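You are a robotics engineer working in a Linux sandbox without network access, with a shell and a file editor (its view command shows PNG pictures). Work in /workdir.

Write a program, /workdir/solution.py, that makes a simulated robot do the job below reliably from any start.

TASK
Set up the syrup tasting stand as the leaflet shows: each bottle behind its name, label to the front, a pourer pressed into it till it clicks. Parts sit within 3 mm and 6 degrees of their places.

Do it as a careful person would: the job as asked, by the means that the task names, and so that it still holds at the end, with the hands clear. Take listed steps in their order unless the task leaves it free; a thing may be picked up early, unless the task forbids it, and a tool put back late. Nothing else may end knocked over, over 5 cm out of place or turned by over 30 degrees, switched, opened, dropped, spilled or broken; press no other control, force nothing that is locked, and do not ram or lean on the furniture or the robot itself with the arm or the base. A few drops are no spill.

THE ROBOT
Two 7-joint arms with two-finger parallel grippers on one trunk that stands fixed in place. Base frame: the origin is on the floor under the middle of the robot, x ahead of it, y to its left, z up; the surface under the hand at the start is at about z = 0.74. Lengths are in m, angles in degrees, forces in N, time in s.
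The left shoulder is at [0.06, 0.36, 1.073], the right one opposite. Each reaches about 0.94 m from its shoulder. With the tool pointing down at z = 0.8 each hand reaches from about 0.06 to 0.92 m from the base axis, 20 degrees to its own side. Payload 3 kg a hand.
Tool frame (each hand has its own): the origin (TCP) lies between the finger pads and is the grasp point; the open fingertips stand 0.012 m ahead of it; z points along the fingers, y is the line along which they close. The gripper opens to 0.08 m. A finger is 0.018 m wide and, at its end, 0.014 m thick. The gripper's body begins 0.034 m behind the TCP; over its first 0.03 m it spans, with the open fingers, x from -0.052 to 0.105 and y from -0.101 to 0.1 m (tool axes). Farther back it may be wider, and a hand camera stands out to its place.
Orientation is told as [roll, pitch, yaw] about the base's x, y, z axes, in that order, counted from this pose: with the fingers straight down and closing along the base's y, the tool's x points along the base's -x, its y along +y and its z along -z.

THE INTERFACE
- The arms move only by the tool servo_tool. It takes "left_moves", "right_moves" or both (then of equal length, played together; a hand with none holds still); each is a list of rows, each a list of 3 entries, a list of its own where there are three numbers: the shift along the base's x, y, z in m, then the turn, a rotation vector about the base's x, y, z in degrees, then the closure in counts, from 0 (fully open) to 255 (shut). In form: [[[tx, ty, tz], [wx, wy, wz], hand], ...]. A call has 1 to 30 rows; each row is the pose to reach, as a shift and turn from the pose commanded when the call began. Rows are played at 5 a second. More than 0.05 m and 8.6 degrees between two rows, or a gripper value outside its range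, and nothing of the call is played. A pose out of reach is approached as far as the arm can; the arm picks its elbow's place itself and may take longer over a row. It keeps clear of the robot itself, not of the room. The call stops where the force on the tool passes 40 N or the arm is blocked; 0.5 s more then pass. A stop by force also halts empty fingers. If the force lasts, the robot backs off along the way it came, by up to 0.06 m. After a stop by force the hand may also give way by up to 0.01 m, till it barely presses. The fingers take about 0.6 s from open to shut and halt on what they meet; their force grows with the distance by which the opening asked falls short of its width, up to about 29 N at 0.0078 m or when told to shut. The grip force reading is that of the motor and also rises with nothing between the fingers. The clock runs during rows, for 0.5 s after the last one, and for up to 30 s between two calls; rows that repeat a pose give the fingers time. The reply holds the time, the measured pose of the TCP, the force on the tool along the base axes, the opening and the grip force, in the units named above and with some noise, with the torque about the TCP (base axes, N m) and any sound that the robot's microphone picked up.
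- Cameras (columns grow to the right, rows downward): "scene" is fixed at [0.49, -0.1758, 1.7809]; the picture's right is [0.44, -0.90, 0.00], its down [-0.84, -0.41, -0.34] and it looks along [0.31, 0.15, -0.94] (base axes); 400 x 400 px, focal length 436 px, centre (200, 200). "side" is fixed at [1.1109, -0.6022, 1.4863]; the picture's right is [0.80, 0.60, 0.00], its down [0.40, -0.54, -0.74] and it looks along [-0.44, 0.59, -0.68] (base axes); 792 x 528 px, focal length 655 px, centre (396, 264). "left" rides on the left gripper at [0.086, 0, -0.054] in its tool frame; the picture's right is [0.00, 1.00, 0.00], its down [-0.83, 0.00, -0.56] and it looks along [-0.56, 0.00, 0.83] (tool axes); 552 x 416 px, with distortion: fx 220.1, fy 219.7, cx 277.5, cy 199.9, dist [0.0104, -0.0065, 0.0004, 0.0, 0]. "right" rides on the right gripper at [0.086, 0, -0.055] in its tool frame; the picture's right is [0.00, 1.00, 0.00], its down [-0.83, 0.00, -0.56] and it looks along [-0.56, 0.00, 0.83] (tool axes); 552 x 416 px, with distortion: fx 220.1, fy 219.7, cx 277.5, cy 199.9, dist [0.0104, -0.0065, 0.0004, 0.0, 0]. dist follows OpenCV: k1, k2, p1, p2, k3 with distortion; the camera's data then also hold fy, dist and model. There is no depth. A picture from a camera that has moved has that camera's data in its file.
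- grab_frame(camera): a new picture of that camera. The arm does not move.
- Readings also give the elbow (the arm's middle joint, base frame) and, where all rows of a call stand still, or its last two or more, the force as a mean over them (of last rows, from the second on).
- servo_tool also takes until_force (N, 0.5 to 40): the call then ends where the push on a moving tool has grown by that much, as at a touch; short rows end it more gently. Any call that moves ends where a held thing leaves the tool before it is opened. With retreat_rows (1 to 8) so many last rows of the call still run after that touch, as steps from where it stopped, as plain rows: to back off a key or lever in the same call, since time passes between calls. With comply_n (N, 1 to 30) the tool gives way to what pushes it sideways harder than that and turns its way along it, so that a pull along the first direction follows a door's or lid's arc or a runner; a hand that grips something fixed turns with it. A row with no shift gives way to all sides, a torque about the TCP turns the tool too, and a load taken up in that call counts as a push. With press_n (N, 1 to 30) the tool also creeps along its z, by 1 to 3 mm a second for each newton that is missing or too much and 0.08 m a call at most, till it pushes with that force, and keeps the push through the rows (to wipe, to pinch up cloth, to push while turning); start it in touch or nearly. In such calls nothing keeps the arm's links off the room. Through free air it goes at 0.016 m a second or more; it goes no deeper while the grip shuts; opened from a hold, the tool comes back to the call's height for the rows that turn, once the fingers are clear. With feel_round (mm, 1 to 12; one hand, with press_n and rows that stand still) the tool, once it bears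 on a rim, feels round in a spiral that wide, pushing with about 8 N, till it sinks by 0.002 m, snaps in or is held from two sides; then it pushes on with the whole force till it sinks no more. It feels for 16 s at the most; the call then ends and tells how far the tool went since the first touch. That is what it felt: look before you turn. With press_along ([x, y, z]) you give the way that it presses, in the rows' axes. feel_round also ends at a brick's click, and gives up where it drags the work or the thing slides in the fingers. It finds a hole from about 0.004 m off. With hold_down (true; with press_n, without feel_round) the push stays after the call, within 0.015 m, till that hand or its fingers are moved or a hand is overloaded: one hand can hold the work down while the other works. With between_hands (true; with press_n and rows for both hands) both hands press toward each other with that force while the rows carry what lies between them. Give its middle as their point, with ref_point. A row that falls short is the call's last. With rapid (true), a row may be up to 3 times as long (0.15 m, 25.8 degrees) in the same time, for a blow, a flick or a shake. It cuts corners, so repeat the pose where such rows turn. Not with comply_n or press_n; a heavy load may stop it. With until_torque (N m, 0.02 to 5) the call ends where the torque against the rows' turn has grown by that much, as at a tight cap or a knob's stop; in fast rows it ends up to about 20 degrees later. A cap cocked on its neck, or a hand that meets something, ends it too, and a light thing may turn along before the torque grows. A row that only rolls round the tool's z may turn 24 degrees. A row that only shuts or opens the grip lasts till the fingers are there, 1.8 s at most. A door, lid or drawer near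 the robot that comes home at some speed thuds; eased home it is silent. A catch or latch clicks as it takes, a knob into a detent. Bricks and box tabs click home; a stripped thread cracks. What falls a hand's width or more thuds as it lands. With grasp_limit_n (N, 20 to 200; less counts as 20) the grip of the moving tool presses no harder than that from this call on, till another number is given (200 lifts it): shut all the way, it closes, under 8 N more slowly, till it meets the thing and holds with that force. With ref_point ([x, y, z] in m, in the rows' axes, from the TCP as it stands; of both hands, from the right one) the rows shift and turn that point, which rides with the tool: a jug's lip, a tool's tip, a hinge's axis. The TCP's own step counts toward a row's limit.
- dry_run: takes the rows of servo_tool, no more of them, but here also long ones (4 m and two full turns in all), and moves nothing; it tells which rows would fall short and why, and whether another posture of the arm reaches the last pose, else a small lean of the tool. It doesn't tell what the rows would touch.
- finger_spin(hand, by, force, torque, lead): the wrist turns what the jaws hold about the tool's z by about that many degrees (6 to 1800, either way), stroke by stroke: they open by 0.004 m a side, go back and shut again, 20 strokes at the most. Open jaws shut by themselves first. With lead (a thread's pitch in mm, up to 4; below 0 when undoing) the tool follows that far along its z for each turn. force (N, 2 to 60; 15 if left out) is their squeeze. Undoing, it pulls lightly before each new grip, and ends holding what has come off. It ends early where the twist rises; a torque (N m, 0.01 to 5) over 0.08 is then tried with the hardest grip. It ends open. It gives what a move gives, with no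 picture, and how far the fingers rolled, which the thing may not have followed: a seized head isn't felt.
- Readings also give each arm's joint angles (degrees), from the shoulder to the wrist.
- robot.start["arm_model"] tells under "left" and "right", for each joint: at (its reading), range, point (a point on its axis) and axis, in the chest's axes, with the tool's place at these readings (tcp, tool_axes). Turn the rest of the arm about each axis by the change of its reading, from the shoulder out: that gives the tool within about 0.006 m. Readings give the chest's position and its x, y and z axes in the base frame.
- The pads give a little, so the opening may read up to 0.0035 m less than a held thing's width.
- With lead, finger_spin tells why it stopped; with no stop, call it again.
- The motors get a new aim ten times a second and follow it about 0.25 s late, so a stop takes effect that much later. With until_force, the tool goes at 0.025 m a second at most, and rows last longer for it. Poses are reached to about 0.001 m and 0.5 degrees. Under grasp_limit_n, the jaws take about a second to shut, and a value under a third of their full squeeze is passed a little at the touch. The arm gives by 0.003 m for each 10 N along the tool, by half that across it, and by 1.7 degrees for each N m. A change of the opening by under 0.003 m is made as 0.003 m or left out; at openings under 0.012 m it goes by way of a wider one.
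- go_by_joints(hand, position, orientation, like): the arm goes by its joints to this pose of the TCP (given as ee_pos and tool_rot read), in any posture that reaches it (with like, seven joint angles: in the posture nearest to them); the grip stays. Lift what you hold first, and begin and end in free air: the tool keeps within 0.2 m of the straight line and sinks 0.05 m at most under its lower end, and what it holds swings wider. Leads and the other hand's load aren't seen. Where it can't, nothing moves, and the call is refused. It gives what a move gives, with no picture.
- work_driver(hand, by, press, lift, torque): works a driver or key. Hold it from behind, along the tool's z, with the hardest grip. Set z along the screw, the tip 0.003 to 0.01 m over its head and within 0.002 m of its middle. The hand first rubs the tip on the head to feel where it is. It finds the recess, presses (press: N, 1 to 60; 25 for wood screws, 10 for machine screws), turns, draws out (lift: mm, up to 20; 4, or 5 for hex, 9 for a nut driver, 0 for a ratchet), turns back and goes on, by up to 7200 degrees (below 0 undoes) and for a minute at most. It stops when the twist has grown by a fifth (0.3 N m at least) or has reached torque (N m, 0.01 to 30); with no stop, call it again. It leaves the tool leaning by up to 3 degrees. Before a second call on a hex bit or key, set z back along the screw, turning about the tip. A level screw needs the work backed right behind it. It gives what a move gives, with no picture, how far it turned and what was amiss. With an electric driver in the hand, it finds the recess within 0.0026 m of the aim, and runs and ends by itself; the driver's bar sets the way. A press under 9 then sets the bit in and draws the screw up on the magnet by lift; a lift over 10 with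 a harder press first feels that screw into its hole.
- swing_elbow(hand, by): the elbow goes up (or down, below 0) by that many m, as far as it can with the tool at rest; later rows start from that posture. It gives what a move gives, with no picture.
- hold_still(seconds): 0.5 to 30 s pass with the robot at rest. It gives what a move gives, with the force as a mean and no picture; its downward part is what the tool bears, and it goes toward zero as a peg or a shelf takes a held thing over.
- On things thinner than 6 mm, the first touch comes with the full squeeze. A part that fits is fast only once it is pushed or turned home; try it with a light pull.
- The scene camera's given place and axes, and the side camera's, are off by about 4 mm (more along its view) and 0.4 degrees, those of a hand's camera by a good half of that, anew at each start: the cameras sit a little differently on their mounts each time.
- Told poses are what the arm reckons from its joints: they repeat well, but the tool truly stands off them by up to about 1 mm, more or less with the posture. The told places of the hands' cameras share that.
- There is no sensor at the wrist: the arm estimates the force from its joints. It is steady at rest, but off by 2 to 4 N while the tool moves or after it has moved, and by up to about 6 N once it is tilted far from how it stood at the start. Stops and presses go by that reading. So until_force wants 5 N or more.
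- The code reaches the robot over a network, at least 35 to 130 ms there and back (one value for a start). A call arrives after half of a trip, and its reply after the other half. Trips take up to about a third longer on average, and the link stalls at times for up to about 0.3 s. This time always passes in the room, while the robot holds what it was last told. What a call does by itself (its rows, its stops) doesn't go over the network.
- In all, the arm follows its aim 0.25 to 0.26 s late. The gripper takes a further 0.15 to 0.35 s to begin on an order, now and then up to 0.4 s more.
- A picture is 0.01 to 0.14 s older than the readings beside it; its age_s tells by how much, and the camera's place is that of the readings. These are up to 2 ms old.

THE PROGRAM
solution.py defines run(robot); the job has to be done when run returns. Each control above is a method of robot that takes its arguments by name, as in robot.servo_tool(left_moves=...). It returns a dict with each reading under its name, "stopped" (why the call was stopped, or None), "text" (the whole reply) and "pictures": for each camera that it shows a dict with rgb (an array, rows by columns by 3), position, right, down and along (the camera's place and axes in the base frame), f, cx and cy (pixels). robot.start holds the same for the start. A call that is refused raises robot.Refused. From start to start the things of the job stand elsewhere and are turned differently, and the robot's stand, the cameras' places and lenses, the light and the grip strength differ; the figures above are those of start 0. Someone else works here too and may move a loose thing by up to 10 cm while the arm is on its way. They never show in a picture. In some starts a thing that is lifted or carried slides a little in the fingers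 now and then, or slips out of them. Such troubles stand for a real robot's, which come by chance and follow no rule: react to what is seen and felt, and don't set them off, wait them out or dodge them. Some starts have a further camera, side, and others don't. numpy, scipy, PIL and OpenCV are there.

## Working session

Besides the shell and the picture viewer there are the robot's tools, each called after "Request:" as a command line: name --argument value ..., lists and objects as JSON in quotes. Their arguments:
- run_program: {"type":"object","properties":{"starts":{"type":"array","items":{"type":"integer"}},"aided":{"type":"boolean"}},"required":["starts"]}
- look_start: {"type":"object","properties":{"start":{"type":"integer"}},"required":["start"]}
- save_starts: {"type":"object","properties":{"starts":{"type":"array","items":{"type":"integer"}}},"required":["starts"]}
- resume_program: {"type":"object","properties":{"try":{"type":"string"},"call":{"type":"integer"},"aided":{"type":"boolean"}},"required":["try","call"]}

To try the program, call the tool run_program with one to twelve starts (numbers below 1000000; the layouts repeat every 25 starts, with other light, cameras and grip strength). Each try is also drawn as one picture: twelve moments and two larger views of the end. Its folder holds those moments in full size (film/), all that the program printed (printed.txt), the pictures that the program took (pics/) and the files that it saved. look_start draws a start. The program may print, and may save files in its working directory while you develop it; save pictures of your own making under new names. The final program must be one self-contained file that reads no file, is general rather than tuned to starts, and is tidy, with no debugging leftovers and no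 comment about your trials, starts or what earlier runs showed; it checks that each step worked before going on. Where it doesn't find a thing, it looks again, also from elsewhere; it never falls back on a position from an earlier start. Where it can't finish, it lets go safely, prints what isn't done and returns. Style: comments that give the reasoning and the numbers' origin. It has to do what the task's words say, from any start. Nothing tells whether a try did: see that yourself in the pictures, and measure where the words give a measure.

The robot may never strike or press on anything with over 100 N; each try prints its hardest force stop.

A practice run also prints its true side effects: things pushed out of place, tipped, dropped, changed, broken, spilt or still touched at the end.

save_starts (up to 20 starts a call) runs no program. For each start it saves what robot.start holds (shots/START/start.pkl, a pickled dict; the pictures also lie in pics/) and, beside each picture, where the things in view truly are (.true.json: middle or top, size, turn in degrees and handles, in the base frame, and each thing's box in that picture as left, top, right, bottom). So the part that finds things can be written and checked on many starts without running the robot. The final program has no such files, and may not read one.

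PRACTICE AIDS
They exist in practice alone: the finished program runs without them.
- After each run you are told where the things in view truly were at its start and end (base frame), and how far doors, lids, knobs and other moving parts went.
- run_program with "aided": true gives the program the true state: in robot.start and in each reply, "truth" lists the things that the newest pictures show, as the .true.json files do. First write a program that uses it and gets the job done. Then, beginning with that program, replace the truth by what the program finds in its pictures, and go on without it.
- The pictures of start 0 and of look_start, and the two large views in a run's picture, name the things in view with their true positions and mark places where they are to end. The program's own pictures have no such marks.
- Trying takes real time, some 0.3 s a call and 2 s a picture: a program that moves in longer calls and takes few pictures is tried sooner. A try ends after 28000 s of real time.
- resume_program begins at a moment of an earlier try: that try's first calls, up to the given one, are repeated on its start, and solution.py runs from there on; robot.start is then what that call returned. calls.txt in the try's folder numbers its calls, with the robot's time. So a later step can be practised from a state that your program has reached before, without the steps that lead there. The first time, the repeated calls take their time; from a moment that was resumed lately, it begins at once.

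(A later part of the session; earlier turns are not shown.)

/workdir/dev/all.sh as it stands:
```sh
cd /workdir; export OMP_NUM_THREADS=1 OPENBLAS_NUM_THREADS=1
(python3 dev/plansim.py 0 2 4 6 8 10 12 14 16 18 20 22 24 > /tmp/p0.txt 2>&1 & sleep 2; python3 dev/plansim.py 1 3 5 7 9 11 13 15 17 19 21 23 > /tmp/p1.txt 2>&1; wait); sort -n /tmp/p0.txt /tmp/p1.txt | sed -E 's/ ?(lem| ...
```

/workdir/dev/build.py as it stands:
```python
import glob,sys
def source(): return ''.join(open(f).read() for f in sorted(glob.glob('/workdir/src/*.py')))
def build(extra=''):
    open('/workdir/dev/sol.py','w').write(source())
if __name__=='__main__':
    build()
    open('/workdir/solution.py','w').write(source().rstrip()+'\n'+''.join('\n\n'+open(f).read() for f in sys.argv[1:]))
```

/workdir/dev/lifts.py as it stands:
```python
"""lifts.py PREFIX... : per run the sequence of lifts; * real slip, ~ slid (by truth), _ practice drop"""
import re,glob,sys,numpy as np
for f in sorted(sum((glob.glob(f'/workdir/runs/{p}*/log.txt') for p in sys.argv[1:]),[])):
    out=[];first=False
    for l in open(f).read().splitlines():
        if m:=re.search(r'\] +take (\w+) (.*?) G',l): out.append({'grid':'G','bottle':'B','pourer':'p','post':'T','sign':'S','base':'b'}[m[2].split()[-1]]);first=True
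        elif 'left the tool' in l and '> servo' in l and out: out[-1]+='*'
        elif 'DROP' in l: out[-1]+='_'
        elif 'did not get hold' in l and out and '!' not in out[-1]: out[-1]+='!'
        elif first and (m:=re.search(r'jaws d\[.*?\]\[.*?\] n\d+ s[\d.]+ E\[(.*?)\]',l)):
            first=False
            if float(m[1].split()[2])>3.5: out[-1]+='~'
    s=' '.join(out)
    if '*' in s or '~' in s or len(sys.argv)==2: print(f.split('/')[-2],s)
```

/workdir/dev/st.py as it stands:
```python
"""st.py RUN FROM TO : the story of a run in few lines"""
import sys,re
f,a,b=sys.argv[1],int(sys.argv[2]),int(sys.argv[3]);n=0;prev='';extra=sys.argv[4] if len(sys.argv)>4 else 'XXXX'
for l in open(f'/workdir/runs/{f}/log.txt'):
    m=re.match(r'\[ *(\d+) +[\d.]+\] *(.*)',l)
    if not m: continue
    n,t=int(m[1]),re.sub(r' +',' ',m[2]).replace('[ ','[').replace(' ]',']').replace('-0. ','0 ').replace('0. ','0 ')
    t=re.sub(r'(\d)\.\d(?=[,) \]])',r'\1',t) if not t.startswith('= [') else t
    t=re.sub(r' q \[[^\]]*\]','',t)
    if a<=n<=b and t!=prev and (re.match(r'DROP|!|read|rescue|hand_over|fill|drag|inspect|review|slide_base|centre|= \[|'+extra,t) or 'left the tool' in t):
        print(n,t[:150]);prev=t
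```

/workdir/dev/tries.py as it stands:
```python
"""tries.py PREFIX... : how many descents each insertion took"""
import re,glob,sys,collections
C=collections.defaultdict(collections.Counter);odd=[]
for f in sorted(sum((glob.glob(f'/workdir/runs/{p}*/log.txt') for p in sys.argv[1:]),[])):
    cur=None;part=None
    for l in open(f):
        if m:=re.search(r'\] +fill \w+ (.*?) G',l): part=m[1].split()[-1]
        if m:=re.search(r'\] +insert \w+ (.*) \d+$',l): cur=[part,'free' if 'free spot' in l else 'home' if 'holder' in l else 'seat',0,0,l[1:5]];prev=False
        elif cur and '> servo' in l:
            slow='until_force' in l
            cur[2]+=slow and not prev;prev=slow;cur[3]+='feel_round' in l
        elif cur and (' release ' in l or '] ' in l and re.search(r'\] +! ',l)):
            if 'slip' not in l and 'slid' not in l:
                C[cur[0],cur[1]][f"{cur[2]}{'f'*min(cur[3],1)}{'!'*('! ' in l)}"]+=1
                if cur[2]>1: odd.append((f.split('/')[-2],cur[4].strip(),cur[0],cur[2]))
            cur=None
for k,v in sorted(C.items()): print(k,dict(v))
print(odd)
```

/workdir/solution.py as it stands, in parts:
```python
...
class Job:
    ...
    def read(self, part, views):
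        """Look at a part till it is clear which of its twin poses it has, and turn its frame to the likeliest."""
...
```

```bash
cd /workdir && python3 dev/build.py dev/tail.py && python3 -c "import ast;ast.parse(open('solution.py').read())" && timeout 500 bash dev/all.sh 2>&1 | tail -28 | cut -c1-150
```

```text
0 17s driR1.5 PARK- BASE(830,-134,10)[r15:0.6] graR0.0^151 sigL1.0 (662,-62,-92) ['149r52', '126r86', '34r40']
1 16s driL0.3 BASE(745,1,-92)[r15:0.1] lemR0.9^183 posR1.0 sigL0.2 (661,-11,-92) ['123r54', '107r93', '36r40']
2 19s driR0.5 PARK- BASE(801,-211,4)[r15:0.1] carL2.3 PARK- sigL1.2 (645,-79,-92) ['181r76', '107r88', '38r41']
3 18s driR0.8 PARK-lemL1.4 BASE(816,-87,-175)[r15:0.1]^154 pouR2.5c sigL0.7 (648,-15,-91) ['127r41', '109r91', '37r41']
4 15s driL0.3 BASE(721,19,-80)[l15:0.1] posR1.0 sigL2.6 (661,-17,-92) ['118r41', '116r92', '34r40']
5 17s driL0.3 BASE(748,-9,-95)[r15:0.1] carL1.0 pouR2.5c sigL3.4 (664,-57,-89) ['126r34', '118r90', '34r40']
6 29s PARK-driR2.0 BASE(811,25,13)[l15:0.6] driR0.0 PARK- posR1.8 sigL0.2 (619,73,-89) ['161r54', '112r84', '34r40']
7 15s driL0.0 BASE(738,-37,-89)[r15:0.1] posR1.0 posR1.3 sigL0.6 (654,-37,-89) ['101r44', '103r85', '49r42']
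8 18s PARK-driL2.6 driR2.5 BASE(908,-183,24)[r15:0.6] sigL0.2 (620,-27,-90) ['126r42', '119r84', '40r42']
9 20s driL0.0 BASE(717,23,-86)[l15:0.1] PARK-^168 PARK-^157 sigL0.6 (633,-1,-92) ['154r56', '103r90', '35r41']
10 16s driR1.7 BASE(848,-40,-163)[r15:0.6] sigL0.4 (656,-16,-91) ['105r39', '111r84', '34r40']
11 20s driR0.8 PARK-lemL1.0 PARK- BASE(807,-116,170)[r15:0.1] carL1.0^157 sigL2.2 (675,-44,-88) ['220r40', '104r89', '38r42']
12 18s PARK-driR7.0^203 driR0.3 BASE(702,-35,-87)[l15:0.1] graR0.0 posR1.3 sigL2.1 (690,-35,-93) ['113r40', '101r83', '37r41']
13 18s driR2.0 BASE(887,-73,-20)[r15:0.6] BASE(731,-49,-56)[l15:0.1]^203 sigL1.2 (659,-61,-92) ['105r38', '115r90', '35r41']
14 17s driL0.0 BASE(714,88,-85)[l15:0.1] PARK-^168 posR1.1 posR2.1p30 sigL0.6 (690,52,-67) ['132r63', '98r84', '39r41']
15 16s driL0.0 BASE(754,-3,-92)[l15:0.1] posR1.1 posR2.4p30 sigL1.0 (682,-3,-92) ['133r45', '113r88', '33r40']
16 19s driR0.4 PARK-carL1.0^167 BASE(838,-192,2)[r15:0.1] PARK- carR0.0^166 sigL1.5 (670,-84,-88) ['174r51', '105r91', '37r41']
17 16s driL0.0 BASE(768,0,-95)[l15:0.1] graL1.1 posR1.2 sigL1.2 (660,12,-89) ['109r43', '109r87', '37r41']
18 16s driR0.0 BASE(787,-28,-80)[r15:0.1]^154 posR1.3 sigL2.0 (655,-40,-92) ['104r36', '108r87', '51r42']
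19 15s driL0.0 BASE(710,12,-88)[l15:0.1] sigL0.2 (650,-0,-88) ['124r46', '103r83', '33r40']
20 15s driL1.9 BASE(841,-22,158)[r15:0.6]^152 sigL0.7 (661,-22,-88) ['117r41', '112r89', '33r40']
21 16s driR1.1 BASE(850,-48,-14)[r15:0.6] rosL1.2^161 posR1.6 sigL0.2 (658,12,-92) ['128r38', '100r86', '37r41']
22 20s driR0.8 PARK-lemL1.4 PARK- BASE(833,-55,-23)[r15:0.6] lemL1.3 posR1.0 sigL0.2 (665,-19,-89) ['180r31', '119r90', '37r41']
23 15s driL0.0 BASE(757,81,-92)[l15:0.1] carL1.1^152 posR2.4p30 sigL1.7 (625,81,-92) ['108r38', '115r84', '39r41']
24 27s BASE(676,25,-100)[l15:0.1] PARK-driL6.4 driL0.4 pouR2.5c sigL2.2 (628,25,-88) ['112r35', '130r80', '35r41']
```

Request:
run_program --starts '[75,78,83,85,31,33,37,43,44,52,56,59]' --aided true

```text
start 75: the program ran to its end; ended at 882 s after 414 calls; force stops 0; side effects: none; picture: runs/022_start75/film.png
truly, at the start (base frame, m): tasting stand base middle [0.83, -0.134, 0.753], turned 10.0 degrees; lemon taster bottle middle [0.673, 0.089, 0.789], turned -100.0 degrees; rose taster bottle middle [0.787, 0.376, 0.789], turned -122.0 degrees; mint taster bottle middle [0.744, 0.287, 0.789], turned -113.0 degrees; grape taster bottle middle [0.616, 0.159, 0.789], turned -56.0 degrees; caramel taster bottle middle [0.746, 0.162, 0.789], turned -106.0 degrees; sign post middle [0.84, -0.294, 0.833], turned -101.0 degrees; sign post middle [0.827, -0.362, 0.833], turned -101.0 degrees; drip grid middle [0.581, -0.062, 0.748], turned 75.0 degrees; tasting sign middle [0.816, 0.165, 0.775], turned -84.0 degrees; syrup pourer middle [0.654, -0.28, 0.779], turned -127.0 degrees; syrup pourer middle [0.627, -0.316, 0.779], turned -127.0 degrees; syrup pourer middle [0.6, -0.352, 0.779], turned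 -127.0 degrees; syrup pourer middle [0.68, -0.328, 0.779], turned -127.0 degrees; syrup pourer middle [0.653, -0.364, 0.779], turned -127.0 degrees; pourer block middle [0.647, -0.331, 0.75], turned -127.0 degrees
truly, at the end (base frame, m): tasting stand base middle [0.63, -0.046, 0.753], turned -91.0 degrees; lemon taster bottle middle [0.637, 0.065, 0.802], turned -90.0 degrees; rose taster bottle middle [0.637, 0.009, 0.802], turned -91.0 degrees; mint taster bottle middle [0.636, -0.046, 0.802], turned -90.0 degrees; grape taster bottle middle [0.635, -0.103, 0.802], turned -91.0 degrees; caramel taster bottle middle [0.635, -0.159, 0.802], turned -91.0 degrees; sign post middle [0.682, 0.093, 0.834], turned -90.0 degrees; sign post middle [0.679, -0.187, 0.834], turned -90.0 degrees; drip grid middle [0.587, -0.045, 0.768], turned 89.0 degrees; tasting sign middle [0.68, -0.047, 0.922], turned -91.0 degrees; syrup pourer middle [0.637, 0.065, 0.867], turned -91.0 degrees; syrup pourer middle [0.637, 0.009, 0.867], turned -91.0 degrees; syrup pourer middle [0.636, -0.046, 0.867], turned -91.0 degrees; syrup pourer middle [0.635, -0.103, 0.867], turned -91.0 degrees; syrup pourer middle [0.634, -0.159, 0.867], turned -91.0 degrees; pourer block middle [0.647, -0.331, 0.75], turned -127.0 degrees
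Setback: the lemon bottle slid through the fingers.
The stand is set up.

start 78: the program ran to its end; ended at 989 s after 447 calls; force stops 0; side effects: none; picture: runs/022_start78/film.png
truly, at the start (base frame, m): tasting stand base middle [0.816, -0.086, 0.753], turned -175.0 degrees; lemon taster bottle middle [0.761, 0.103, 0.789], turned -100.0 degrees; rose taster bottle middle [0.716, 0.437, 0.789], turned -113.0 degrees; mint taster bottle middle [0.679, 0.202, 0.789], turned -96.0 degrees; grape taster bottle middle [0.671, 0.3, 0.789], turned -74.0 degrees; caramel taster bottle middle [0.773, 0.219, 0.789], turned -88.0 degrees; sign post middle [0.833, -0.265, 0.833], turned -99.0 degrees; sign post middle [0.823, -0.334, 0.833], turned -99.0 degrees; drip grid middle [0.59, 0.069, 0.748], turned -90.0 degrees; tasting sign middle [0.868, 0.308, 0.775], turned -83.0 degrees; syrup pourer middle [0.655, -0.227, 0.779], turned -95.0 degrees; syrup pourer middle [0.652, -0.272, 0.779], turned -95.0 degrees; syrup pourer middle [0.648, -0.317, 0.779], turned -95.0 degrees; syrup pourer middle [0.703, -0.254, 0.779], turned -95.0 degrees; syrup pourer middle [0.7, -0.299, 0.779], turned -95.0 degrees; pourer block middle [0.677, -0.274, 0.75], turned -95.0 degrees
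truly, at the end (base frame, m): tasting stand base middle [0.633, -0.011, 0.753], turned -91.0 degrees; lemon taster bottle middle [0.642, 0.101, 0.802], turned -91.0 degrees; rose taster bottle middle [0.64, 0.044, 0.802], turned -91.0 degrees; mint taster bottle middle [0.639, -0.011, 0.802], turned -91.0 degrees; grape taster bottle middle [0.638, -0.068, 0.802], turned -91.0 degrees; caramel taster bottle middle [0.636, -0.124, 0.802], turned -92.0 degrees; sign post middle [0.686, 0.128, 0.834], turned -91.0 degrees; sign post middle [0.679, -0.153, 0.834], turned -91.0 degrees; drip grid middle [0.59, -0.011, 0.768], turned 89.0 degrees; tasting sign middle [0.683, -0.012, 0.922], turned -91.0 degrees; syrup pourer middle [0.636, -0.124, 0.867], turned -93.0 degrees; syrup pourer middle [0.641, 0.101, 0.867], turned -91.0 degrees; syrup pourer middle [0.64, 0.044, 0.867], turned -91.0 degrees; syrup pourer middle [0.639, -0.011, 0.867], turned -91.0 degrees; syrup pourer middle [0.637, -0.068, 0.867], turned -92.0 degrees; pourer block middle [0.677, -0.274, 0.75], turned -95.0 degrees
Setback: the drip grid slipped out of the fingers.
Setback: the base did not slide all the way.
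The stand is set up.

start 83: the program ran to its end; ended at 958 s after 455 calls; force stops 0; side effects: none; picture: runs/022_start83/film.png
truly, at the start (base frame, m): tasting stand base middle [0.908, -0.183, 0.753], turned 24.0 degrees; lemon taster bottle middle [0.742, 0.02, 0.789], turned -159.0 degrees; rose taster bottle middle [0.653, 0.314, 0.789], turned -119.0 degrees; mint taster bottle middle [0.736, 0.247, 0.789], turned -139.0 degrees; grape taster bottle middle [0.662, 0.226, 0.789], turned -57.0 degrees; caramel taster bottle middle [0.737, 0.096, 0.789], turned 75.0 degrees; sign post middle [0.778, -0.364, 0.833], turned -110.0 degrees; sign post middle [0.755, -0.43, 0.833], turned -110.0 degrees; drip grid middle [0.633, -0.07, 0.748], turned 72.0 degrees; tasting sign middle [0.83, 0.182, 0.775], turned -103.0 degrees; syrup pourer middle [0.62, -0.328, 0.779], turned -93.0 degrees; syrup pourer middle [0.618, -0.373, 0.779], turned -93.0 degrees; syrup pourer middle [0.616, -0.418, 0.779], turned -93.0 degrees; syrup pourer middle [0.669, -0.353, 0.779], turned -93.0 degrees; syrup pourer middle [0.667, -0.398, 0.779], turned -93.0 degrees; pourer block middle [0.643, -0.374, 0.75], turned -93.0 degrees
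truly, at the end (base frame, m): tasting stand base middle [0.62, -0.027, 0.753], turned -91.0 degrees; lemon taster bottle middle [0.627, 0.085, 0.802], turned -91.0 degrees; rose taster bottle middle [0.627, 0.029, 0.802], turned -91.0 degrees; mint taster bottle middle [0.626, -0.027, 0.802], turned -91.0 degrees; grape taster bottle middle [0.625, -0.083, 0.802], turned -91.0 degrees; caramel taster bottle middle [0.625, -0.139, 0.802], turned -91.0 degrees; sign post middle [0.672, 0.112, 0.834], turned -91.0 degrees; sign post middle [0.669, -0.167, 0.834], turned -91.0 degrees; drip grid middle [0.578, -0.026, 0.768], turned -91.0 degrees; tasting sign middle [0.67, -0.029, 0.922], turned -91.0 degrees; syrup pourer middle [0.627, 0.085, 0.867], turned -90.0 degrees; syrup pourer middle [0.627, 0.029, 0.867], turned -91.0 degrees; syrup pourer middle [0.626, -0.027, 0.867], turned -91.0 degrees; syrup pourer middle [0.625, -0.083, 0.867], turned -90.0 degrees; syrup pourer middle [0.624, -0.139, 0.867], turned -90.0 degrees; pourer block middle [0.643, -0.374, 0.75], turned -93.0 degrees
Setback: the base did not slide all the way.
Setback: the rose bottle slipped out of the fingers.
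The stand is set up.

start 85: the program ran to its end; ended at 882 s after 428 calls; force stops 0; side effects: none; picture: runs/022_start85/film.png
truly, at the start (base frame, m): tasting stand base middle [0.848, -0.04, 0.753], turned -163.0 degrees; lemon taster bottle middle [0.651, 0.244, 0.789], turned -74.0 degrees; rose taster bottle middle [0.741, 0.425, 0.789], turned -101.0 degrees; mint taster bottle middle [0.777, 0.326, 0.789], turned -90.0 degrees; grape taster bottle middle [0.694, 0.316, 0.789], turned -61.0 degrees; caramel taster bottle middle [0.785, 0.203, 0.789], turned -100.0 degrees; sign post middle [0.821, -0.253, 0.833], turned -112.0 degrees; sign post middle [0.795, -0.318, 0.833], turned -112.0 degrees; drip grid middle [0.616, 0.006, 0.748], turned -103.0 degrees; tasting sign middle [0.85, 0.268, 0.775], turned -87.0 degrees; syrup pourer middle [0.66, -0.259, 0.779], turned -104.0 degrees; syrup pourer middle [0.649, -0.302, 0.779], turned -104.0 degrees; syrup pourer middle [0.639, -0.346, 0.779], turned -104.0 degrees; syrup pourer middle [0.703, -0.293, 0.779], turned -104.0 degrees; syrup pourer middle [0.692, -0.337, 0.779], turned -104.0 degrees; pourer block middle [0.674, -0.308, 0.75], turned -104.0 degrees
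truly, at the end (base frame, m): tasting stand base middle [0.658, -0.009, 0.753], turned -88.0 degrees; lemon taster bottle middle [0.659, 0.103, 0.802], turned -88.0 degrees; rose taster bottle middle [0.661, 0.047, 0.802], turned -88.0 degrees; mint taster bottle middle [0.663, -0.009, 0.802], turned -88.0 degrees; grape taster bottle middle [0.665, -0.065, 0.802], turned -88.0 degrees; caramel taster bottle middle [0.667, -0.12, 0.802], turned -88.0 degrees; sign post middle [0.703, 0.133, 0.834], turned -87.0 degrees; sign post middle [0.713, -0.147, 0.834], turned -88.0 degrees; drip grid middle [0.614, -0.011, 0.768], turned 92.0 degrees; tasting sign middle [0.708, -0.008, 0.922], turned -88.0 degrees; syrup pourer middle [0.659, 0.103, 0.867], turned -88.0 degrees; syrup pourer middle [0.661, 0.047, 0.867], turned -88.0 degrees; syrup pourer middle [0.663, -0.009, 0.867], turned -87.0 degrees; syrup pourer middle [0.665, -0.065, 0.867], turned -88.0 degrees; syrup pourer middle [0.667, -0.12, 0.867], turned -87.0 degrees; pourer block middle [0.674, -0.308, 0.75], turned -103.0 degrees
Setback: the base did not slide all the way.
Setback: the pourer slid through the fingers.
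The stand is set up.

start 31: the program ran to its end; ended at 1036 s after 473 calls; force stops 0; side effects: none; picture: runs/022_start31/film.png
truly, at the start (base frame, m): tasting stand base middle [0.811, 0.025, 0.753], turned 13.0 degrees; lemon taster bottle middle [0.653, 0.327, 0.789], turned 84.0 degrees; rose taster bottle middle [0.729, 0.501, 0.789], turned -106.0 degrees; mint taster bottle middle [0.79, 0.407, 0.789], turned -89.0 degrees; grape taster bottle middle [0.585, 0.426, 0.789], turned -89.0 degrees; caramel taster bottle middle [0.742, 0.266, 0.789], turned -131.0 degrees; sign post middle [0.781, -0.13, 0.833], turned -87.0 degrees; sign post middle [0.785, -0.2, 0.833], turned -87.0 degrees; drip grid middle [0.583, 0.091, 0.748], turned -86.0 degrees; tasting sign middle [0.831, 0.309, 0.775], turned -90.0 degrees; syrup pourer middle [0.584, -0.165, 0.779], turned -71.0 degrees; syrup pourer middle [0.599, -0.208, 0.779], turned -71.0 degrees; syrup pourer middle [0.614, -0.25, 0.779], turned -71.0 degrees; syrup pourer middle [0.639, -0.17, 0.779], turned -71.0 degrees; syrup pourer middle [0.654, -0.213, 0.779], turned -71.0 degrees; pourer block middle [0.623, -0.199, 0.75], turned -71.0 degrees
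truly, at the end (base frame, m): tasting stand base middle [0.705, 0.087, 0.753], turned -55.0 degrees; lemon taster bottle middle [0.646, 0.182, 0.802], turned -55.0 degrees; rose taster bottle middle [0.678, 0.136, 0.802], turned -55.0 degrees; mint taster bottle middle [0.71, 0.09, 0.802], turned -54.0 degrees; grape taster bottle middle [0.743, 0.045, 0.802], turned -55.0 degrees; caramel taster bottle middle [0.775, -0.001, 0.802], turned -55.0 degrees; sign post middle [0.664, 0.23, 0.834], turned -55.0 degrees; sign post middle [0.827, 0.002, 0.834], turned -55.0 degrees; drip grid middle [0.67, 0.062, 0.768], turned -55.0 degrees; tasting sign middle [0.745, 0.117, 0.922], turned -55.0 degrees; syrup pourer middle [0.645, 0.181, 0.867], turned -55.0 degrees; syrup pourer middle [0.678, 0.136, 0.867], turned -56.0 degrees; syrup pourer middle [0.71, 0.09, 0.867], turned -55.0 degrees; syrup pourer middle [0.743, 0.045, 0.867], turned -54.0 degrees; syrup pourer middle [0.775, -0.001, 0.867], turned -54.0 degrees
Setback: the base did not slide all the way.
Setback: the pourer slid through the fingers.
The stand is set up.

start 33: the program ran to its end; ended at 1130 s after 513 calls; force stops 0; side effects: none; picture: runs/022_start33/film.png
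truly, at the start (base frame, m): tasting stand base middle [0.908, -0.183, 0.753], turned 24.0 degrees; lemon taster bottle middle [0.742, 0.02, 0.789], turned -159.0 degrees; rose taster bottle middle [0.653, 0.314, 0.789], turned -119.0 degrees; mint taster bottle middle [0.736, 0.247, 0.789], turned -139.0 degrees; grape taster bottle middle [0.662, 0.226, 0.789], turned -57.0 degrees; caramel taster bottle middle [0.737, 0.096, 0.789], turned 75.0 degrees; sign post middle [0.779, -0.364, 0.833], turned -110.0 degrees; sign post middle [0.755, -0.429, 0.833], turned -110.0 degrees; drip grid middle [0.633, -0.069, 0.748], turned 72.0 degrees; tasting sign middle [0.83, 0.182, 0.775], turned -103.0 degrees; syrup pourer middle [0.62, -0.327, 0.779], turned -93.0 degrees; syrup pourer middle [0.618, -0.372, 0.779], turned -93.0 degrees; syrup pourer middle [0.616, -0.417, 0.779], turned -93.0 degrees; syrup pourer middle [0.669, -0.353, 0.779], turned -93.0 degrees; syrup pourer middle [0.667, -0.398, 0.779], turned -93.0 degrees; pourer block middle [0.643, -0.373, 0.75], turned -93.0 degrees
truly, at the end (base frame, m): tasting stand base middle [0.616, -0.028, 0.753], turned -89.0 degrees; lemon taster bottle middle [0.619, 0.084, 0.802], turned -89.0 degrees; rose taster bottle middle [0.62, 0.028, 0.802], turned -89.0 degrees; mint taster bottle middle [0.621, -0.028, 0.802], turned -89.0 degrees; grape taster bottle middle [0.623, -0.084, 0.802], turned -89.0 degrees; caramel taster bottle middle [0.624, -0.14, 0.802], turned -89.0 degrees; sign post middle [0.662, 0.113, 0.834], turned -89.0 degrees; sign post middle [0.668, -0.167, 0.834], turned -89.0 degrees; drip grid middle [0.573, -0.029, 0.768], turned -89.0 degrees; tasting sign middle [0.666,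 -0.027, 0.922], turned -89.0 degrees; syrup pourer middle [0.619, 0.084, 0.867], turned -89.0 degrees; syrup pourer middle [0.62, 0.028, 0.867], turned -89.0 degrees; syrup pourer middle [0.621, -0.028, 0.867], turned -88.0 degrees; syrup pourer middle [0.622, -0.084, 0.867], turned -88.0 degrees; syrup pourer middle [0.623, -0.14, 0.867], turned -89.0 degrees; pourer block middle [0.643, -0.374, 0.75], turned -93.0 degrees
Setback: the drip grid slipped out of the fingers.
Setback: the mint bottle slipped out of the fingers.
Setback: the mint bottle slipped out of the fingers.
The stand is set up.

start 37: the program ran to its end; ended at 1679 s after 624 calls; force stops 0; side effects: ts pourer4 on the floor; picture: runs/022_start37/film.png
truly, at the start (base frame, m): tasting stand base middle [0.702, -0.035, 0.753], turned -87.0 degrees; lemon taster bottle middle [0.676, 0.17, 0.789], turned -77.0 degrees; rose taster bottle middle [0.688, 0.415, 0.789], turned -78.0 degrees; mint taster bottle middle [0.765, 0.302, 0.789], turned -60.0 degrees; grape taster bottle middle [0.58, 0.199, 0.789], turned -10.0 degrees; caramel taster bottle middle [0.783, 0.189, 0.789], turned -127.0 degrees; sign post middle [0.77, -0.277, 0.833], turned -72.0 degrees; sign post middle [0.792, -0.343, 0.833], turned -72.0 degrees; drip grid middle [0.87, -0.085, 0.748], turned 65.0 degrees; tasting sign middle [0.869, 0.281, 0.775], turned -98.0 degrees; syrup pourer middle [0.612, -0.253, 0.779], turned -104.0 degrees; syrup pourer middle [0.601, -0.297, 0.779], turned -104.0 degrees; syrup pourer middle [0.59, -0.34, 0.779], turned -104.0 degrees; syrup pourer middle [0.655, -0.288, 0.779], turned -104.0 degrees; syrup pourer middle [0.644, -0.331, 0.779], turned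 -104.0 degrees; pourer block middle [0.626, -0.303, 0.75], turned -104.0 degrees
truly, at the end (base frame, m): tasting stand base middle [0.702, -0.035, 0.753], turned -87.0 degrees; lemon taster bottle middle [0.701, 0.077, 0.802], turned -86.0 degrees; rose taster bottle middle [0.705, 0.021, 0.802], turned -86.0 degrees; mint taster bottle middle [0.709, -0.035, 0.802], turned -86.0 degrees; grape taster bottle middle [0.711, -0.09, 0.802], turned -87.0 degrees; caramel taster bottle middle [0.715, -0.146, 0.802], turned -87.0 degrees; sign post middle [0.77, -0.277, 0.833], turned -72.0 degrees; sign post middle [0.792, -0.343, 0.833], turned -72.0 degrees; drip grid middle [0.66, -0.038, 0.768], turned 93.0 degrees; tasting sign middle [0.869, 0.281, 0.775], turned -98.0 degrees; syrup pourer middle [0.701, 0.077, 0.867], turned -86.0 degrees; syrup pourer middle [0.705, 0.021, 0.867], turned -86.0 degrees; syrup pourer middle [0.708, -0.035, 0.867], turned -86.0 degrees; syrup pourer middle [0.711, -0.09, 0.867], turned -80.0 degrees; syrup pourer middle [0.235, 0.068, 0.011], turned 51.0 degrees; pourer block middle [0.626, -0.303, 0.75], turned -105.0 degrees
Setback: the pourer slipped out of the fingers.
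Setback: nothing can be done with the pourer.
Setback: the fingers did not get hold of the pourer.
Setback: the pourer slipped out of the fingers.
Setback: the pourer is nowhere to be seen.
Setback: the pourer is nowhere to be seen.
Setback: the pourer is nowhere to be seen.
Setback: the pourer is nowhere to be seen.
Setback: the pourer is nowhere to be seen.
Not done: a pourer in the caramel bottle, the left post in its socket, the right post in its socket, the sign in the posts.

start 43: the program ran to its end; ended at 1014 s after 462 calls; force stops 0; side effects: none; picture: runs/022_start43/film.png
truly, at the start (base frame, m): tasting stand base middle [0.787, -0.028, 0.753], turned -80.0 degrees; lemon taster bottle middle [0.625, 0.167, 0.789], turned -90.0 degrees; rose taster bottle middle [0.774, 0.4, 0.789], turned 35.0 degrees; mint taster bottle middle [0.756, 0.264, 0.789], turned -110.0 degrees; grape taster bottle middle [0.688, 0.201, 0.789], turned -90.0 degrees; caramel taster bottle middle [0.816, 0.184, 0.789], turned -115.0 degrees; sign post middle [0.862, -0.304, 0.833], turned -69.0 degrees; sign post middle [0.887, -0.369, 0.833], turned -69.0 degrees; drip grid middle [0.638, -0.074, 0.748], turned -83.0 degrees; tasting sign middle [0.906, 0.225, 0.775], turned -88.0 degrees; syrup pourer middle [0.67, -0.266, 0.779], turned -110.0 degrees; syrup pourer middle [0.655, -0.309, 0.779], turned -110.0 degrees; syrup pourer middle [0.639, -0.351, 0.779], turned -110.0 degrees; syrup pourer middle [0.709, -0.305, 0.779], turned -110.0 degrees; syrup pourer middle [0.694, -0.347, 0.779], turned -110.0 degrees; pourer block middle [0.679, -0.317, 0.75], turned -110.0 degrees
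truly, at the end (base frame, m): tasting stand base middle [0.679, -0.04, 0.753], turned -92.0 degrees; lemon taster bottle middle [0.689, 0.071, 0.802], turned -92.0 degrees; rose taster bottle middle [0.687, 0.016, 0.802], turned -92.0 degrees; mint taster bottle middle [0.685, -0.04, 0.802], turned -92.0 degrees; grape taster bottle middle [0.683, -0.097, 0.802], turned -92.0 degrees; caramel taster bottle middle [0.682, -0.153, 0.802], turned -92.0 degrees; sign post middle [0.734, 0.099, 0.834], turned -92.0 degrees; sign post middle [0.725, -0.182, 0.834], turned -92.0 degrees; drip grid middle [0.636, -0.039, 0.768], turned -92.0 degrees; tasting sign middle [0.729, -0.041, 0.922], turned -92.0 degrees; syrup pourer middle [0.682, -0.152, 0.867], turned -94.0 degrees; syrup pourer middle [0.689, 0.071, 0.867], turned -91.0 degrees; syrup pourer middle [0.686, 0.016, 0.867], turned -92.0 degrees; syrup pourer middle [0.685, -0.04, 0.867], turned -91.0 degrees; syrup pourer middle [0.683, -0.096, 0.867], turned -92.0 degrees; pourer block middle [0.679, -0.317, 0.75], turned -110.0 degrees
Setback: the caramel bottle slipped out of the fingers.
Setback: the rose bottle slipped out of the fingers.
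The stand is set up.

start 44: the program ran to its end; ended at 745 s after 355 calls; force stops 0; side effects: none; picture: runs/022_start44/film.png
truly, at the start (base frame, m): tasting stand base middle [0.71, 0.012, 0.753], turned -88.0 degrees; lemon taster bottle middle [0.645, 0.261, 0.789], turned -90.0 degrees; rose taster bottle middle [0.777, 0.447, 0.789], turned -164.0 degrees; mint taster bottle middle [0.707, 0.376, 0.789], turned -23.0 degrees; grape taster bottle middle [0.62, 0.336, 0.789], turned 57.0 degrees; caramel taster bottle middle [0.738, 0.27, 0.789], turned -86.0 degrees; sign post middle [0.839, -0.186, 0.833], turned -70.0 degrees; sign post middle [0.864, -0.251, 0.833], turned -70.0 degrees; drip grid middle [0.599, 0.067, 0.748], turned -86.0 degrees; tasting sign middle [0.845, 0.374, 0.775], turned -85.0 degrees; syrup pourer middle [0.592, -0.223, 0.779], turned -100.0 degrees; syrup pourer middle [0.584, -0.268, 0.779], turned -100.0 degrees; syrup pourer middle [0.576, -0.312, 0.779], turned -100.0 degrees; syrup pourer middle [0.637, -0.255, 0.779], turned -100.0 degrees; syrup pourer middle [0.629, -0.299, 0.779], turned -100.0 degrees; pourer block middle [0.609, -0.272, 0.75], turned -100.0 degrees
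truly, at the end (base frame, m): tasting stand base middle [0.644, 0.001, 0.753], turned -89.0 degrees; lemon taster bottle middle [0.648, 0.114, 0.802], turned -89.0 degrees; rose taster bottle middle [0.649, 0.058, 0.802], turned -89.0 degrees; mint taster bottle middle [0.65, 0.002, 0.802], turned -89.0 degrees; grape taster bottle middle [0.651, -0.055, 0.802], turned -89.0 degrees; caramel taster bottle middle [0.652, -0.11, 0.802], turned -89.0 degrees; sign post middle [0.692, 0.142, 0.834], turned -89.0 degrees; sign post middle [0.697, -0.138, 0.834], turned -89.0 degrees; drip grid middle [0.601, 0.001, 0.768], turned -89.0 degrees; tasting sign middle [0.695, 0.002, 0.922], turned -89.0 degrees; syrup pourer middle [0.647, 0.114, 0.867], turned -89.0 degrees; syrup pourer middle [0.648, 0.058, 0.867], turned -88.0 degrees; syrup pourer middle [0.65, 0.002, 0.867], turned -88.0 degrees; syrup pourer middle [0.65, -0.055, 0.867], turned -89.0 degrees; syrup pourer middle [0.652, -0.11, 0.867], turned -90.0 degrees; pourer block middle [0.609, -0.272, 0.75], turned -100.0 degrees
The stand is set up.

start 52: the program ran to its end; ended at 998 s after 459 calls; force stops 0; side effects: none; picture: runs/022_start52/film.png
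truly, at the start (base frame, m): tasting stand base middle [0.801, -0.211, 0.753], turned 4.0 degrees; lemon taster bottle middle [0.626, 0.122, 0.789], turned -82.0 degrees; rose taster bottle middle [0.793, 0.337, 0.789], turned -106.0 degrees; mint taster bottle middle [0.708, 0.234, 0.789], turned 142.0 degrees; grape taster bottle middle [0.598, 0.197, 0.789], turned -102.0 degrees; caramel taster bottle middle [0.702, 0.061, 0.789], turned -77.0 degrees; sign post middle [0.842, -0.346, 0.833], turned -76.0 degrees; sign post middle [0.86, -0.413, 0.833], turned -76.0 degrees; drip grid middle [0.599, -0.128, 0.748], turned 89.0 degrees; tasting sign middle [0.823, 0.136, 0.775], turned -81.0 degrees; syrup pourer middle [0.627, -0.361, 0.779], turned -112.0 degrees; syrup pourer middle [0.61, -0.403, 0.779], turned -112.0 degrees; syrup pourer middle [0.593, -0.445, 0.779], turned -112.0 degrees; syrup pourer middle [0.665, -0.401, 0.779], turned -112.0 degrees; syrup pourer middle [0.648, -0.443, 0.779], turned -112.0 degrees; sign rest middle [0.823, 0.136, 0.75], turned -81.0 degrees
truly, at the end (base frame, m): tasting stand base middle [0.666, -0.079, 0.753], turned -92.0 degrees; lemon taster bottle middle [0.676, 0.033, 0.802], turned -92.0 degrees; rose taster bottle middle [0.674, -0.023, 0.802], turned -92.0 degrees; mint taster bottle middle [0.672, -0.079, 0.802], turned -92.0 degrees; grape taster bottle middle [0.671, -0.135, 0.802], turned -92.0 degrees; caramel taster bottle middle [0.669, -0.191, 0.802], turned -92.0 degrees; sign post middle [0.72, 0.06, 0.834], turned -92.0 degrees; sign post middle [0.711, -0.221, 0.834], turned -92.0 degrees; drip grid middle [0.624, -0.078, 0.768], turned 88.0 degrees; tasting sign middle [0.716, -0.08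, 0.922], turned -92.0 degrees; syrup pourer middle [0.675, 0.033, 0.867], turned -92.0 degrees; syrup pourer middle [0.674, -0.023, 0.867], turned -92.0 degrees; syrup pourer middle [0.672, -0.079, 0.867], turned -92.0 degrees; syrup pourer middle [0.67, -0.135, 0.867], turned -93.0 degrees; syrup pourer middle [0.669, -0.191, 0.867], turned -92.0 degrees; pourer block middle [0.634, -0.413, 0.75], turned -112.0 degrees
The stand is set up.

start 56: the program ran to its end; ended at 981 s after 466 calls; force stops 0; side effects: none; picture: runs/022_start56/film.png
truly, at the start (base frame, m): tasting stand base middle [0.811, 0.025, 0.753], turned 14.0 degrees; lemon taster bottle middle [0.653, 0.327, 0.789], turned 84.0 degrees; rose taster bottle middle [0.729, 0.501, 0.789], turned -106.0 degrees; mint taster bottle middle [0.79, 0.408, 0.789], turned -89.0 degrees; grape taster bottle middle [0.585, 0.426, 0.789], turned -89.0 degrees; caramel taster bottle middle [0.742, 0.266, 0.789], turned -131.0 degrees; sign post middle [0.781, -0.13, 0.833], turned -87.0 degrees; sign post middle [0.785, -0.2, 0.833], turned -87.0 degrees; drip grid middle [0.583, 0.091, 0.748], turned -86.0 degrees; tasting sign middle [0.831, 0.309, 0.775], turned -90.0 degrees; syrup pourer middle [0.584, -0.165, 0.779], turned -71.0 degrees; syrup pourer middle [0.599, -0.207, 0.779], turned -71.0 degrees; syrup pourer middle [0.614, -0.25, 0.779], turned -71.0 degrees; syrup pourer middle [0.639, -0.17, 0.779], turned -71.0 degrees; syrup pourer middle [0.654, -0.213, 0.779], turned -71.0 degrees; pourer block middle [0.623, -0.199, 0.75], turned -71.0 degrees
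truly, at the end (base frame, m): tasting stand base middle [0.66, 0.1, 0.753], turned -74.0 degrees; lemon taster bottle middle [0.635, 0.21, 0.802], turned -74.0 degrees; rose taster bottle middle [0.65, 0.155, 0.802], turned -74.0 degrees; mint taster bottle middle [0.666, 0.102, 0.802], turned -74.0 degrees; grape taster bottle middle [0.681, 0.048, 0.802], turned -74.0 degrees; caramel taster bottle middle [0.697, -0.006, 0.802], turned -74.0 degrees; sign post middle [0.747, -0.021, 0.834], turned -74.0 degrees; sign post middle [0.669, 0.249, 0.834], turned -74.0 degrees; drip grid middle [0.619, 0.088, 0.768], turned -74.0 degrees; tasting sign middle [0.708, 0.114, 0.922], turned -74.0 degrees; syrup pourer middle [0.634, 0.21, 0.867], turned -74.0 degrees; syrup pourer middle [0.65, 0.155, 0.867], turned -74.0 degrees; syrup pourer middle [0.666, 0.102, 0.867], turned -74.0 degrees; syrup pourer middle [0.681, 0.048, 0.867], turned -73.0 degrees; syrup pourer middle [0.696, -0.006, 0.867], turned -74.0 degrees
Setback: the base did not slide all the way.
Setback: the caramel bottle slid through the fingers.
Setback: the caramel bottle slid through the fingers.
The stand is set up.

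start 59: the program ran to its end; ended at 884 s after 414 calls; force stops 0; side effects: none; picture: runs/022_start59/film.png
truly, at the start (base frame, m): tasting stand base middle [0.717, 0.023, 0.753], turned -86.0 degrees; lemon taster bottle middle [0.589, 0.201, 0.789], turned -72.0 degrees; rose taster bottle middle [0.657, 0.367, 0.789], turned 165.0 degrees; mint taster bottle middle [0.758, 0.333, 0.789], turned -25.0 degrees; grape taster bottle middle [0.583, 0.304, 0.789], turned 105.0 degrees; caramel taster bottle middle [0.676, 0.245, 0.789], turned -122.0 degrees; sign post middle [0.793, -0.236, 0.833], turned -106.0 degrees; sign post middle [0.774, -0.303, 0.833], turned -106.0 degrees; drip grid middle [0.574, 0.04, 0.748], turned -102.0 degrees; tasting sign middle [0.844, 0.194, 0.775], turned -92.0 degrees; syrup pourer middle [0.623, -0.255, 0.779], turned -87.0 degrees; syrup pourer middle [0.626, -0.3, 0.779], turned -87.0 degrees; syrup pourer middle [0.628, -0.345, 0.779], turned -87.0 degrees; syrup pourer middle [0.674, -0.275, 0.779], turned -87.0 degrees; syrup pourer middle [0.677, -0.32, 0.779], turned -87.0 degrees; pourer block middle [0.651, -0.298, 0.75], turned -87.0 degrees
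truly, at the end (base frame, m): tasting stand base middle [0.634, -0.001, 0.753], turned -92.0 degrees; lemon taster bottle middle [0.643, 0.11, 0.802], turned -92.0 degrees; rose taster bottle middle [0.642, 0.055, 0.802], turned -92.0 degrees; mint taster bottle middle [0.64, -0.001, 0.802], turned -92.0 degrees; grape taster bottle middle [0.638, -0.057, 0.802], turned -92.0 degrees; caramel taster bottle middle [0.636, -0.113, 0.802], turned -92.0 degrees; sign post middle [0.688, 0.137, 0.834], turned -92.0 degrees; sign post middle [0.679, -0.143, 0.834], turned -92.0 degrees; drip grid middle [0.59, 0.001, 0.768], turned -92.0 degrees; tasting sign middle [0.684, -0.002, 0.922], turned -92.0 degrees; syrup pourer middle [0.643, 0.11, 0.867], turned -92.0 degrees; syrup pourer middle [0.641, 0.055, 0.867], turned -92.0 degrees; syrup pourer middle [0.64, -0.001, 0.867], turned -91.0 degrees; syrup pourer middle [0.638, -0.057, 0.867], turned -92.0 degrees; syrup pourer middle [0.636, -0.113, 0.867], turned -93.0 degrees; pourer block middle [0.651, -0.298, 0.75], turned -87.0 degrees
Setback: the rose bottle slipped out of the fingers.
The stand is set up.
```

```bash
cd /workdir; python3 dev/check.py 022 | cut -c1-170; python3 dev/lifts.py 022; python3 dev/tries.py 022; python3 dev/st.py 022_start37 170 2000 | grep -v '^[0-9]* = \[' | cut -c1-190 | head -40
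```

```text
022_start31 post[-0.7 -1.6  0.5]y0t0 post[-0.4  1.2  0.5]y0t0 grid[0.4 0.5 0. ]y0t0 sign[-1.6 -0.  -1. ]y0t0 bottles [0.4 1.  0.  1. ]
022_start33 post[-0.2 -1.5  0.5]y0t0 post[-0.1 -0.4  0.5]y0t0 grid[0.2 0.5 0. ]y0t0 sign[-0.1  0.  -1. ]y0t0 bottles [0.1 1.  0.  0. ]
022_start43 post[-0.8  0.1  0.5]y0t0 post[0.3 0.9 0.5]y0t0 grid[0.5 0.5 0. ]y0t0 sign[-0.7  0.  -1. ]y0t0 bottles [0.8 0.9 0.  0. ]
022_start44 post[-0.1  0.5  0.5]y0t0 post[-0.1  0.6  0.5]y0t0 grid[-0.8  0.5  0. ]y0t0 sign[-0.1  1.  -1. ]y0t0 bottles [0.9 0.1 0.  0. ]
022_start52 post[-0.8 -0.9  0.5]y0t0 post[ 0.3 -0.1  0.5]y0t0 grid[0.5 1.5 0. ]y0t0 sign[-0.7  0.  -1. ]y0t0 bottles [0.3 1.  0.  0. ]
022_start56 post[0.3 0.3 0.5]y0t0 post[-0.7 -0.3  0.5]y0t0 grid[0.2 0.8 0. ]y0t0 sign[-0.2 -0.  -1. ]y0t0 bottles [0.6 0.5 0.  0. ]
022_start59 post[ 0.2 -0.8  0.5]y0t0 post[ 0.3 -0.1  0.5]y0t0 grid[-0.5 -0.5  0. ]y0t0 sign[-0.7  0.  -1. ]y0t0 bottles [0.8 0.9 0.  0. ]
022_start75 post[ 0.1 -0.4  0.5]y1t0 post[0.1 1.5 0.5]y1t0 grid[-0.2  0.5  0. ]y0t0 sign[ 0.1  0.  -1. ]y0t0 bottles [0.9 1.  0.  1. ]
022_start78 post[0.1 0.6 0.5]y0t0 post[ 1.2 -1.5  0.5]y0t0 grid[0.8 0.5 0. ]y0t0 sign[ 0.1  0.  -1. ]y0t0 bottles [0.9 1.  0.  1. ]
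022_start83 post[ 0.1 -0.4  0.5]y0t0 post[-0.9  1.4  0.5]y0t0 grid[-0.3  1.5  0. ]y0t0 sign[ 1.1  0.  -1. ]y0t0 bottles [0.1 1.  0.  0. ]
022_start85 post[-0.3 -0.1  0.5]y1t0 post[-0.2  0.2  0.5]y0t0 grid[ 0.5 -0.5  0. ]y0t0 sign[ 0.7  0.  -1. ]y0t0 bottles [0.8 1.1 0.  0. ]
022_start31 G b G B B B B B B p p~ p p p p T T S S
022_start33 G G* G b B~ B B* B~ B* B B B B p p p~ p p T T S
022_start37 G G B B B B~ B B p p p p* p! p p p*
022_start43 G b B* B B B B B B* B B B p p p p p T T S
022_start44 G b B B B B B p p p p p T T S S
022_start52 G B b B B B B B B B p p p p p T T S
022_start56 G b G B~ B B B B B B p p p p p T T S
022_start59 G b B B~ B B B* B B B p p p p p T T S
022_start75 G B b B B B B B*~ B p p p p p T T S
022_start78 G* G B b b B B B B B p p p p p T T S
022_start83 G G b b B B B B* B B p p p p p T T S
022_start85 G b b B B B B B p p p p~ p p T T S
('bottle', 'free') {'1': 16}
('bottle', 'seat') {'1': 46, '1f': 14}
('grid', 'free') {'1': 5}
('grid', 'seat') {'1f': 3, '1': 9}
('post', 'seat') {'1': 22}
('pourer', 'home') {'1': 2}
('pourer', 'seat') {'1': 58, '2f': 1}
('sign', 'seat') {'1': 11}
[('022_start37', '423', 'pourer', 2)]
178 inspect
185 fill right pourer G(0,0,41 y90 l0)w6 turn 0 cost 0.4
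207 fill right pourer G(0,0,41 y-90 l0)w6 turn 0 cost 0.1
231 fill right pourer G(0,0,41 y90 l0)w6 turn 0 cost 0.1
253 fill right pourer G(0,0,41 y90 l0)w6 turn 0 cost 0.0
264 > servo r 6r [682 -202 906] [0 -0 -13] F [0 0 -1] w0 stopped in row 4 (right hand): the held thing left the tool; the commanded pose is now the measur
265 ! the pourer slipped out of the fingers
278 rescue pourer
278 drag pourer right (752,-233,777 y139 l21) [19 16 0.]
299 rescue pourer
299 ! nothing can be done with the pourer
308 rescue pourer
308 drag pourer right (752,-228,772 y145 l16) [-25. 0 0.]
326 rescue pourer
326 drag pourer right (766,-207,771 y-81 l5) [50 0 0.]
345 rescue pourer
345 drag pourer right (770,-205,769 y-79 l5) [50 0 0.]
362 rescue pourer
362 fill right pourer G(0,0,41 y-90 l0)w6 turn 0 cost 0.7
374 ! the fingers did not get hold of the pourer
386 rescue pourer
386 drag pourer right (793,-202,768 y-71 l4) [38 32 0.]
400 rescue pourer
400 hand_over right pourer G(-1,2,18 y-47 l90)w20 turn 0 cost 10 at (642,278,870 y110 l53) taker G(0,0,42 y-90 l10)w6
423 fill left pourer G(0,-0,43 y-90 l9)w5 turn 0 cost 0.2
448 inspect
453 fill right pourer G(0,0,41 y90 l0)w6 turn 0 cost 0.0
464 > servo r 5r [673 -259 908.] [0 0 -2] F [1 -1 -2] w0 stopped in row 5 (right hand): the held thing left the tool; the commanded pose is now the measur
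465 ! the pourer slipped out of the fingers
473 review
495 ! the pourer is nowhere to be seen
503 review
525 ! the pourer is nowhere to be seen
540 review
562 ! the pourer is nowhere to be seen
570 review
594 ! the pourer is nowhere to be seen
601 review
622 ! the pourer is nowhere to be seen
```

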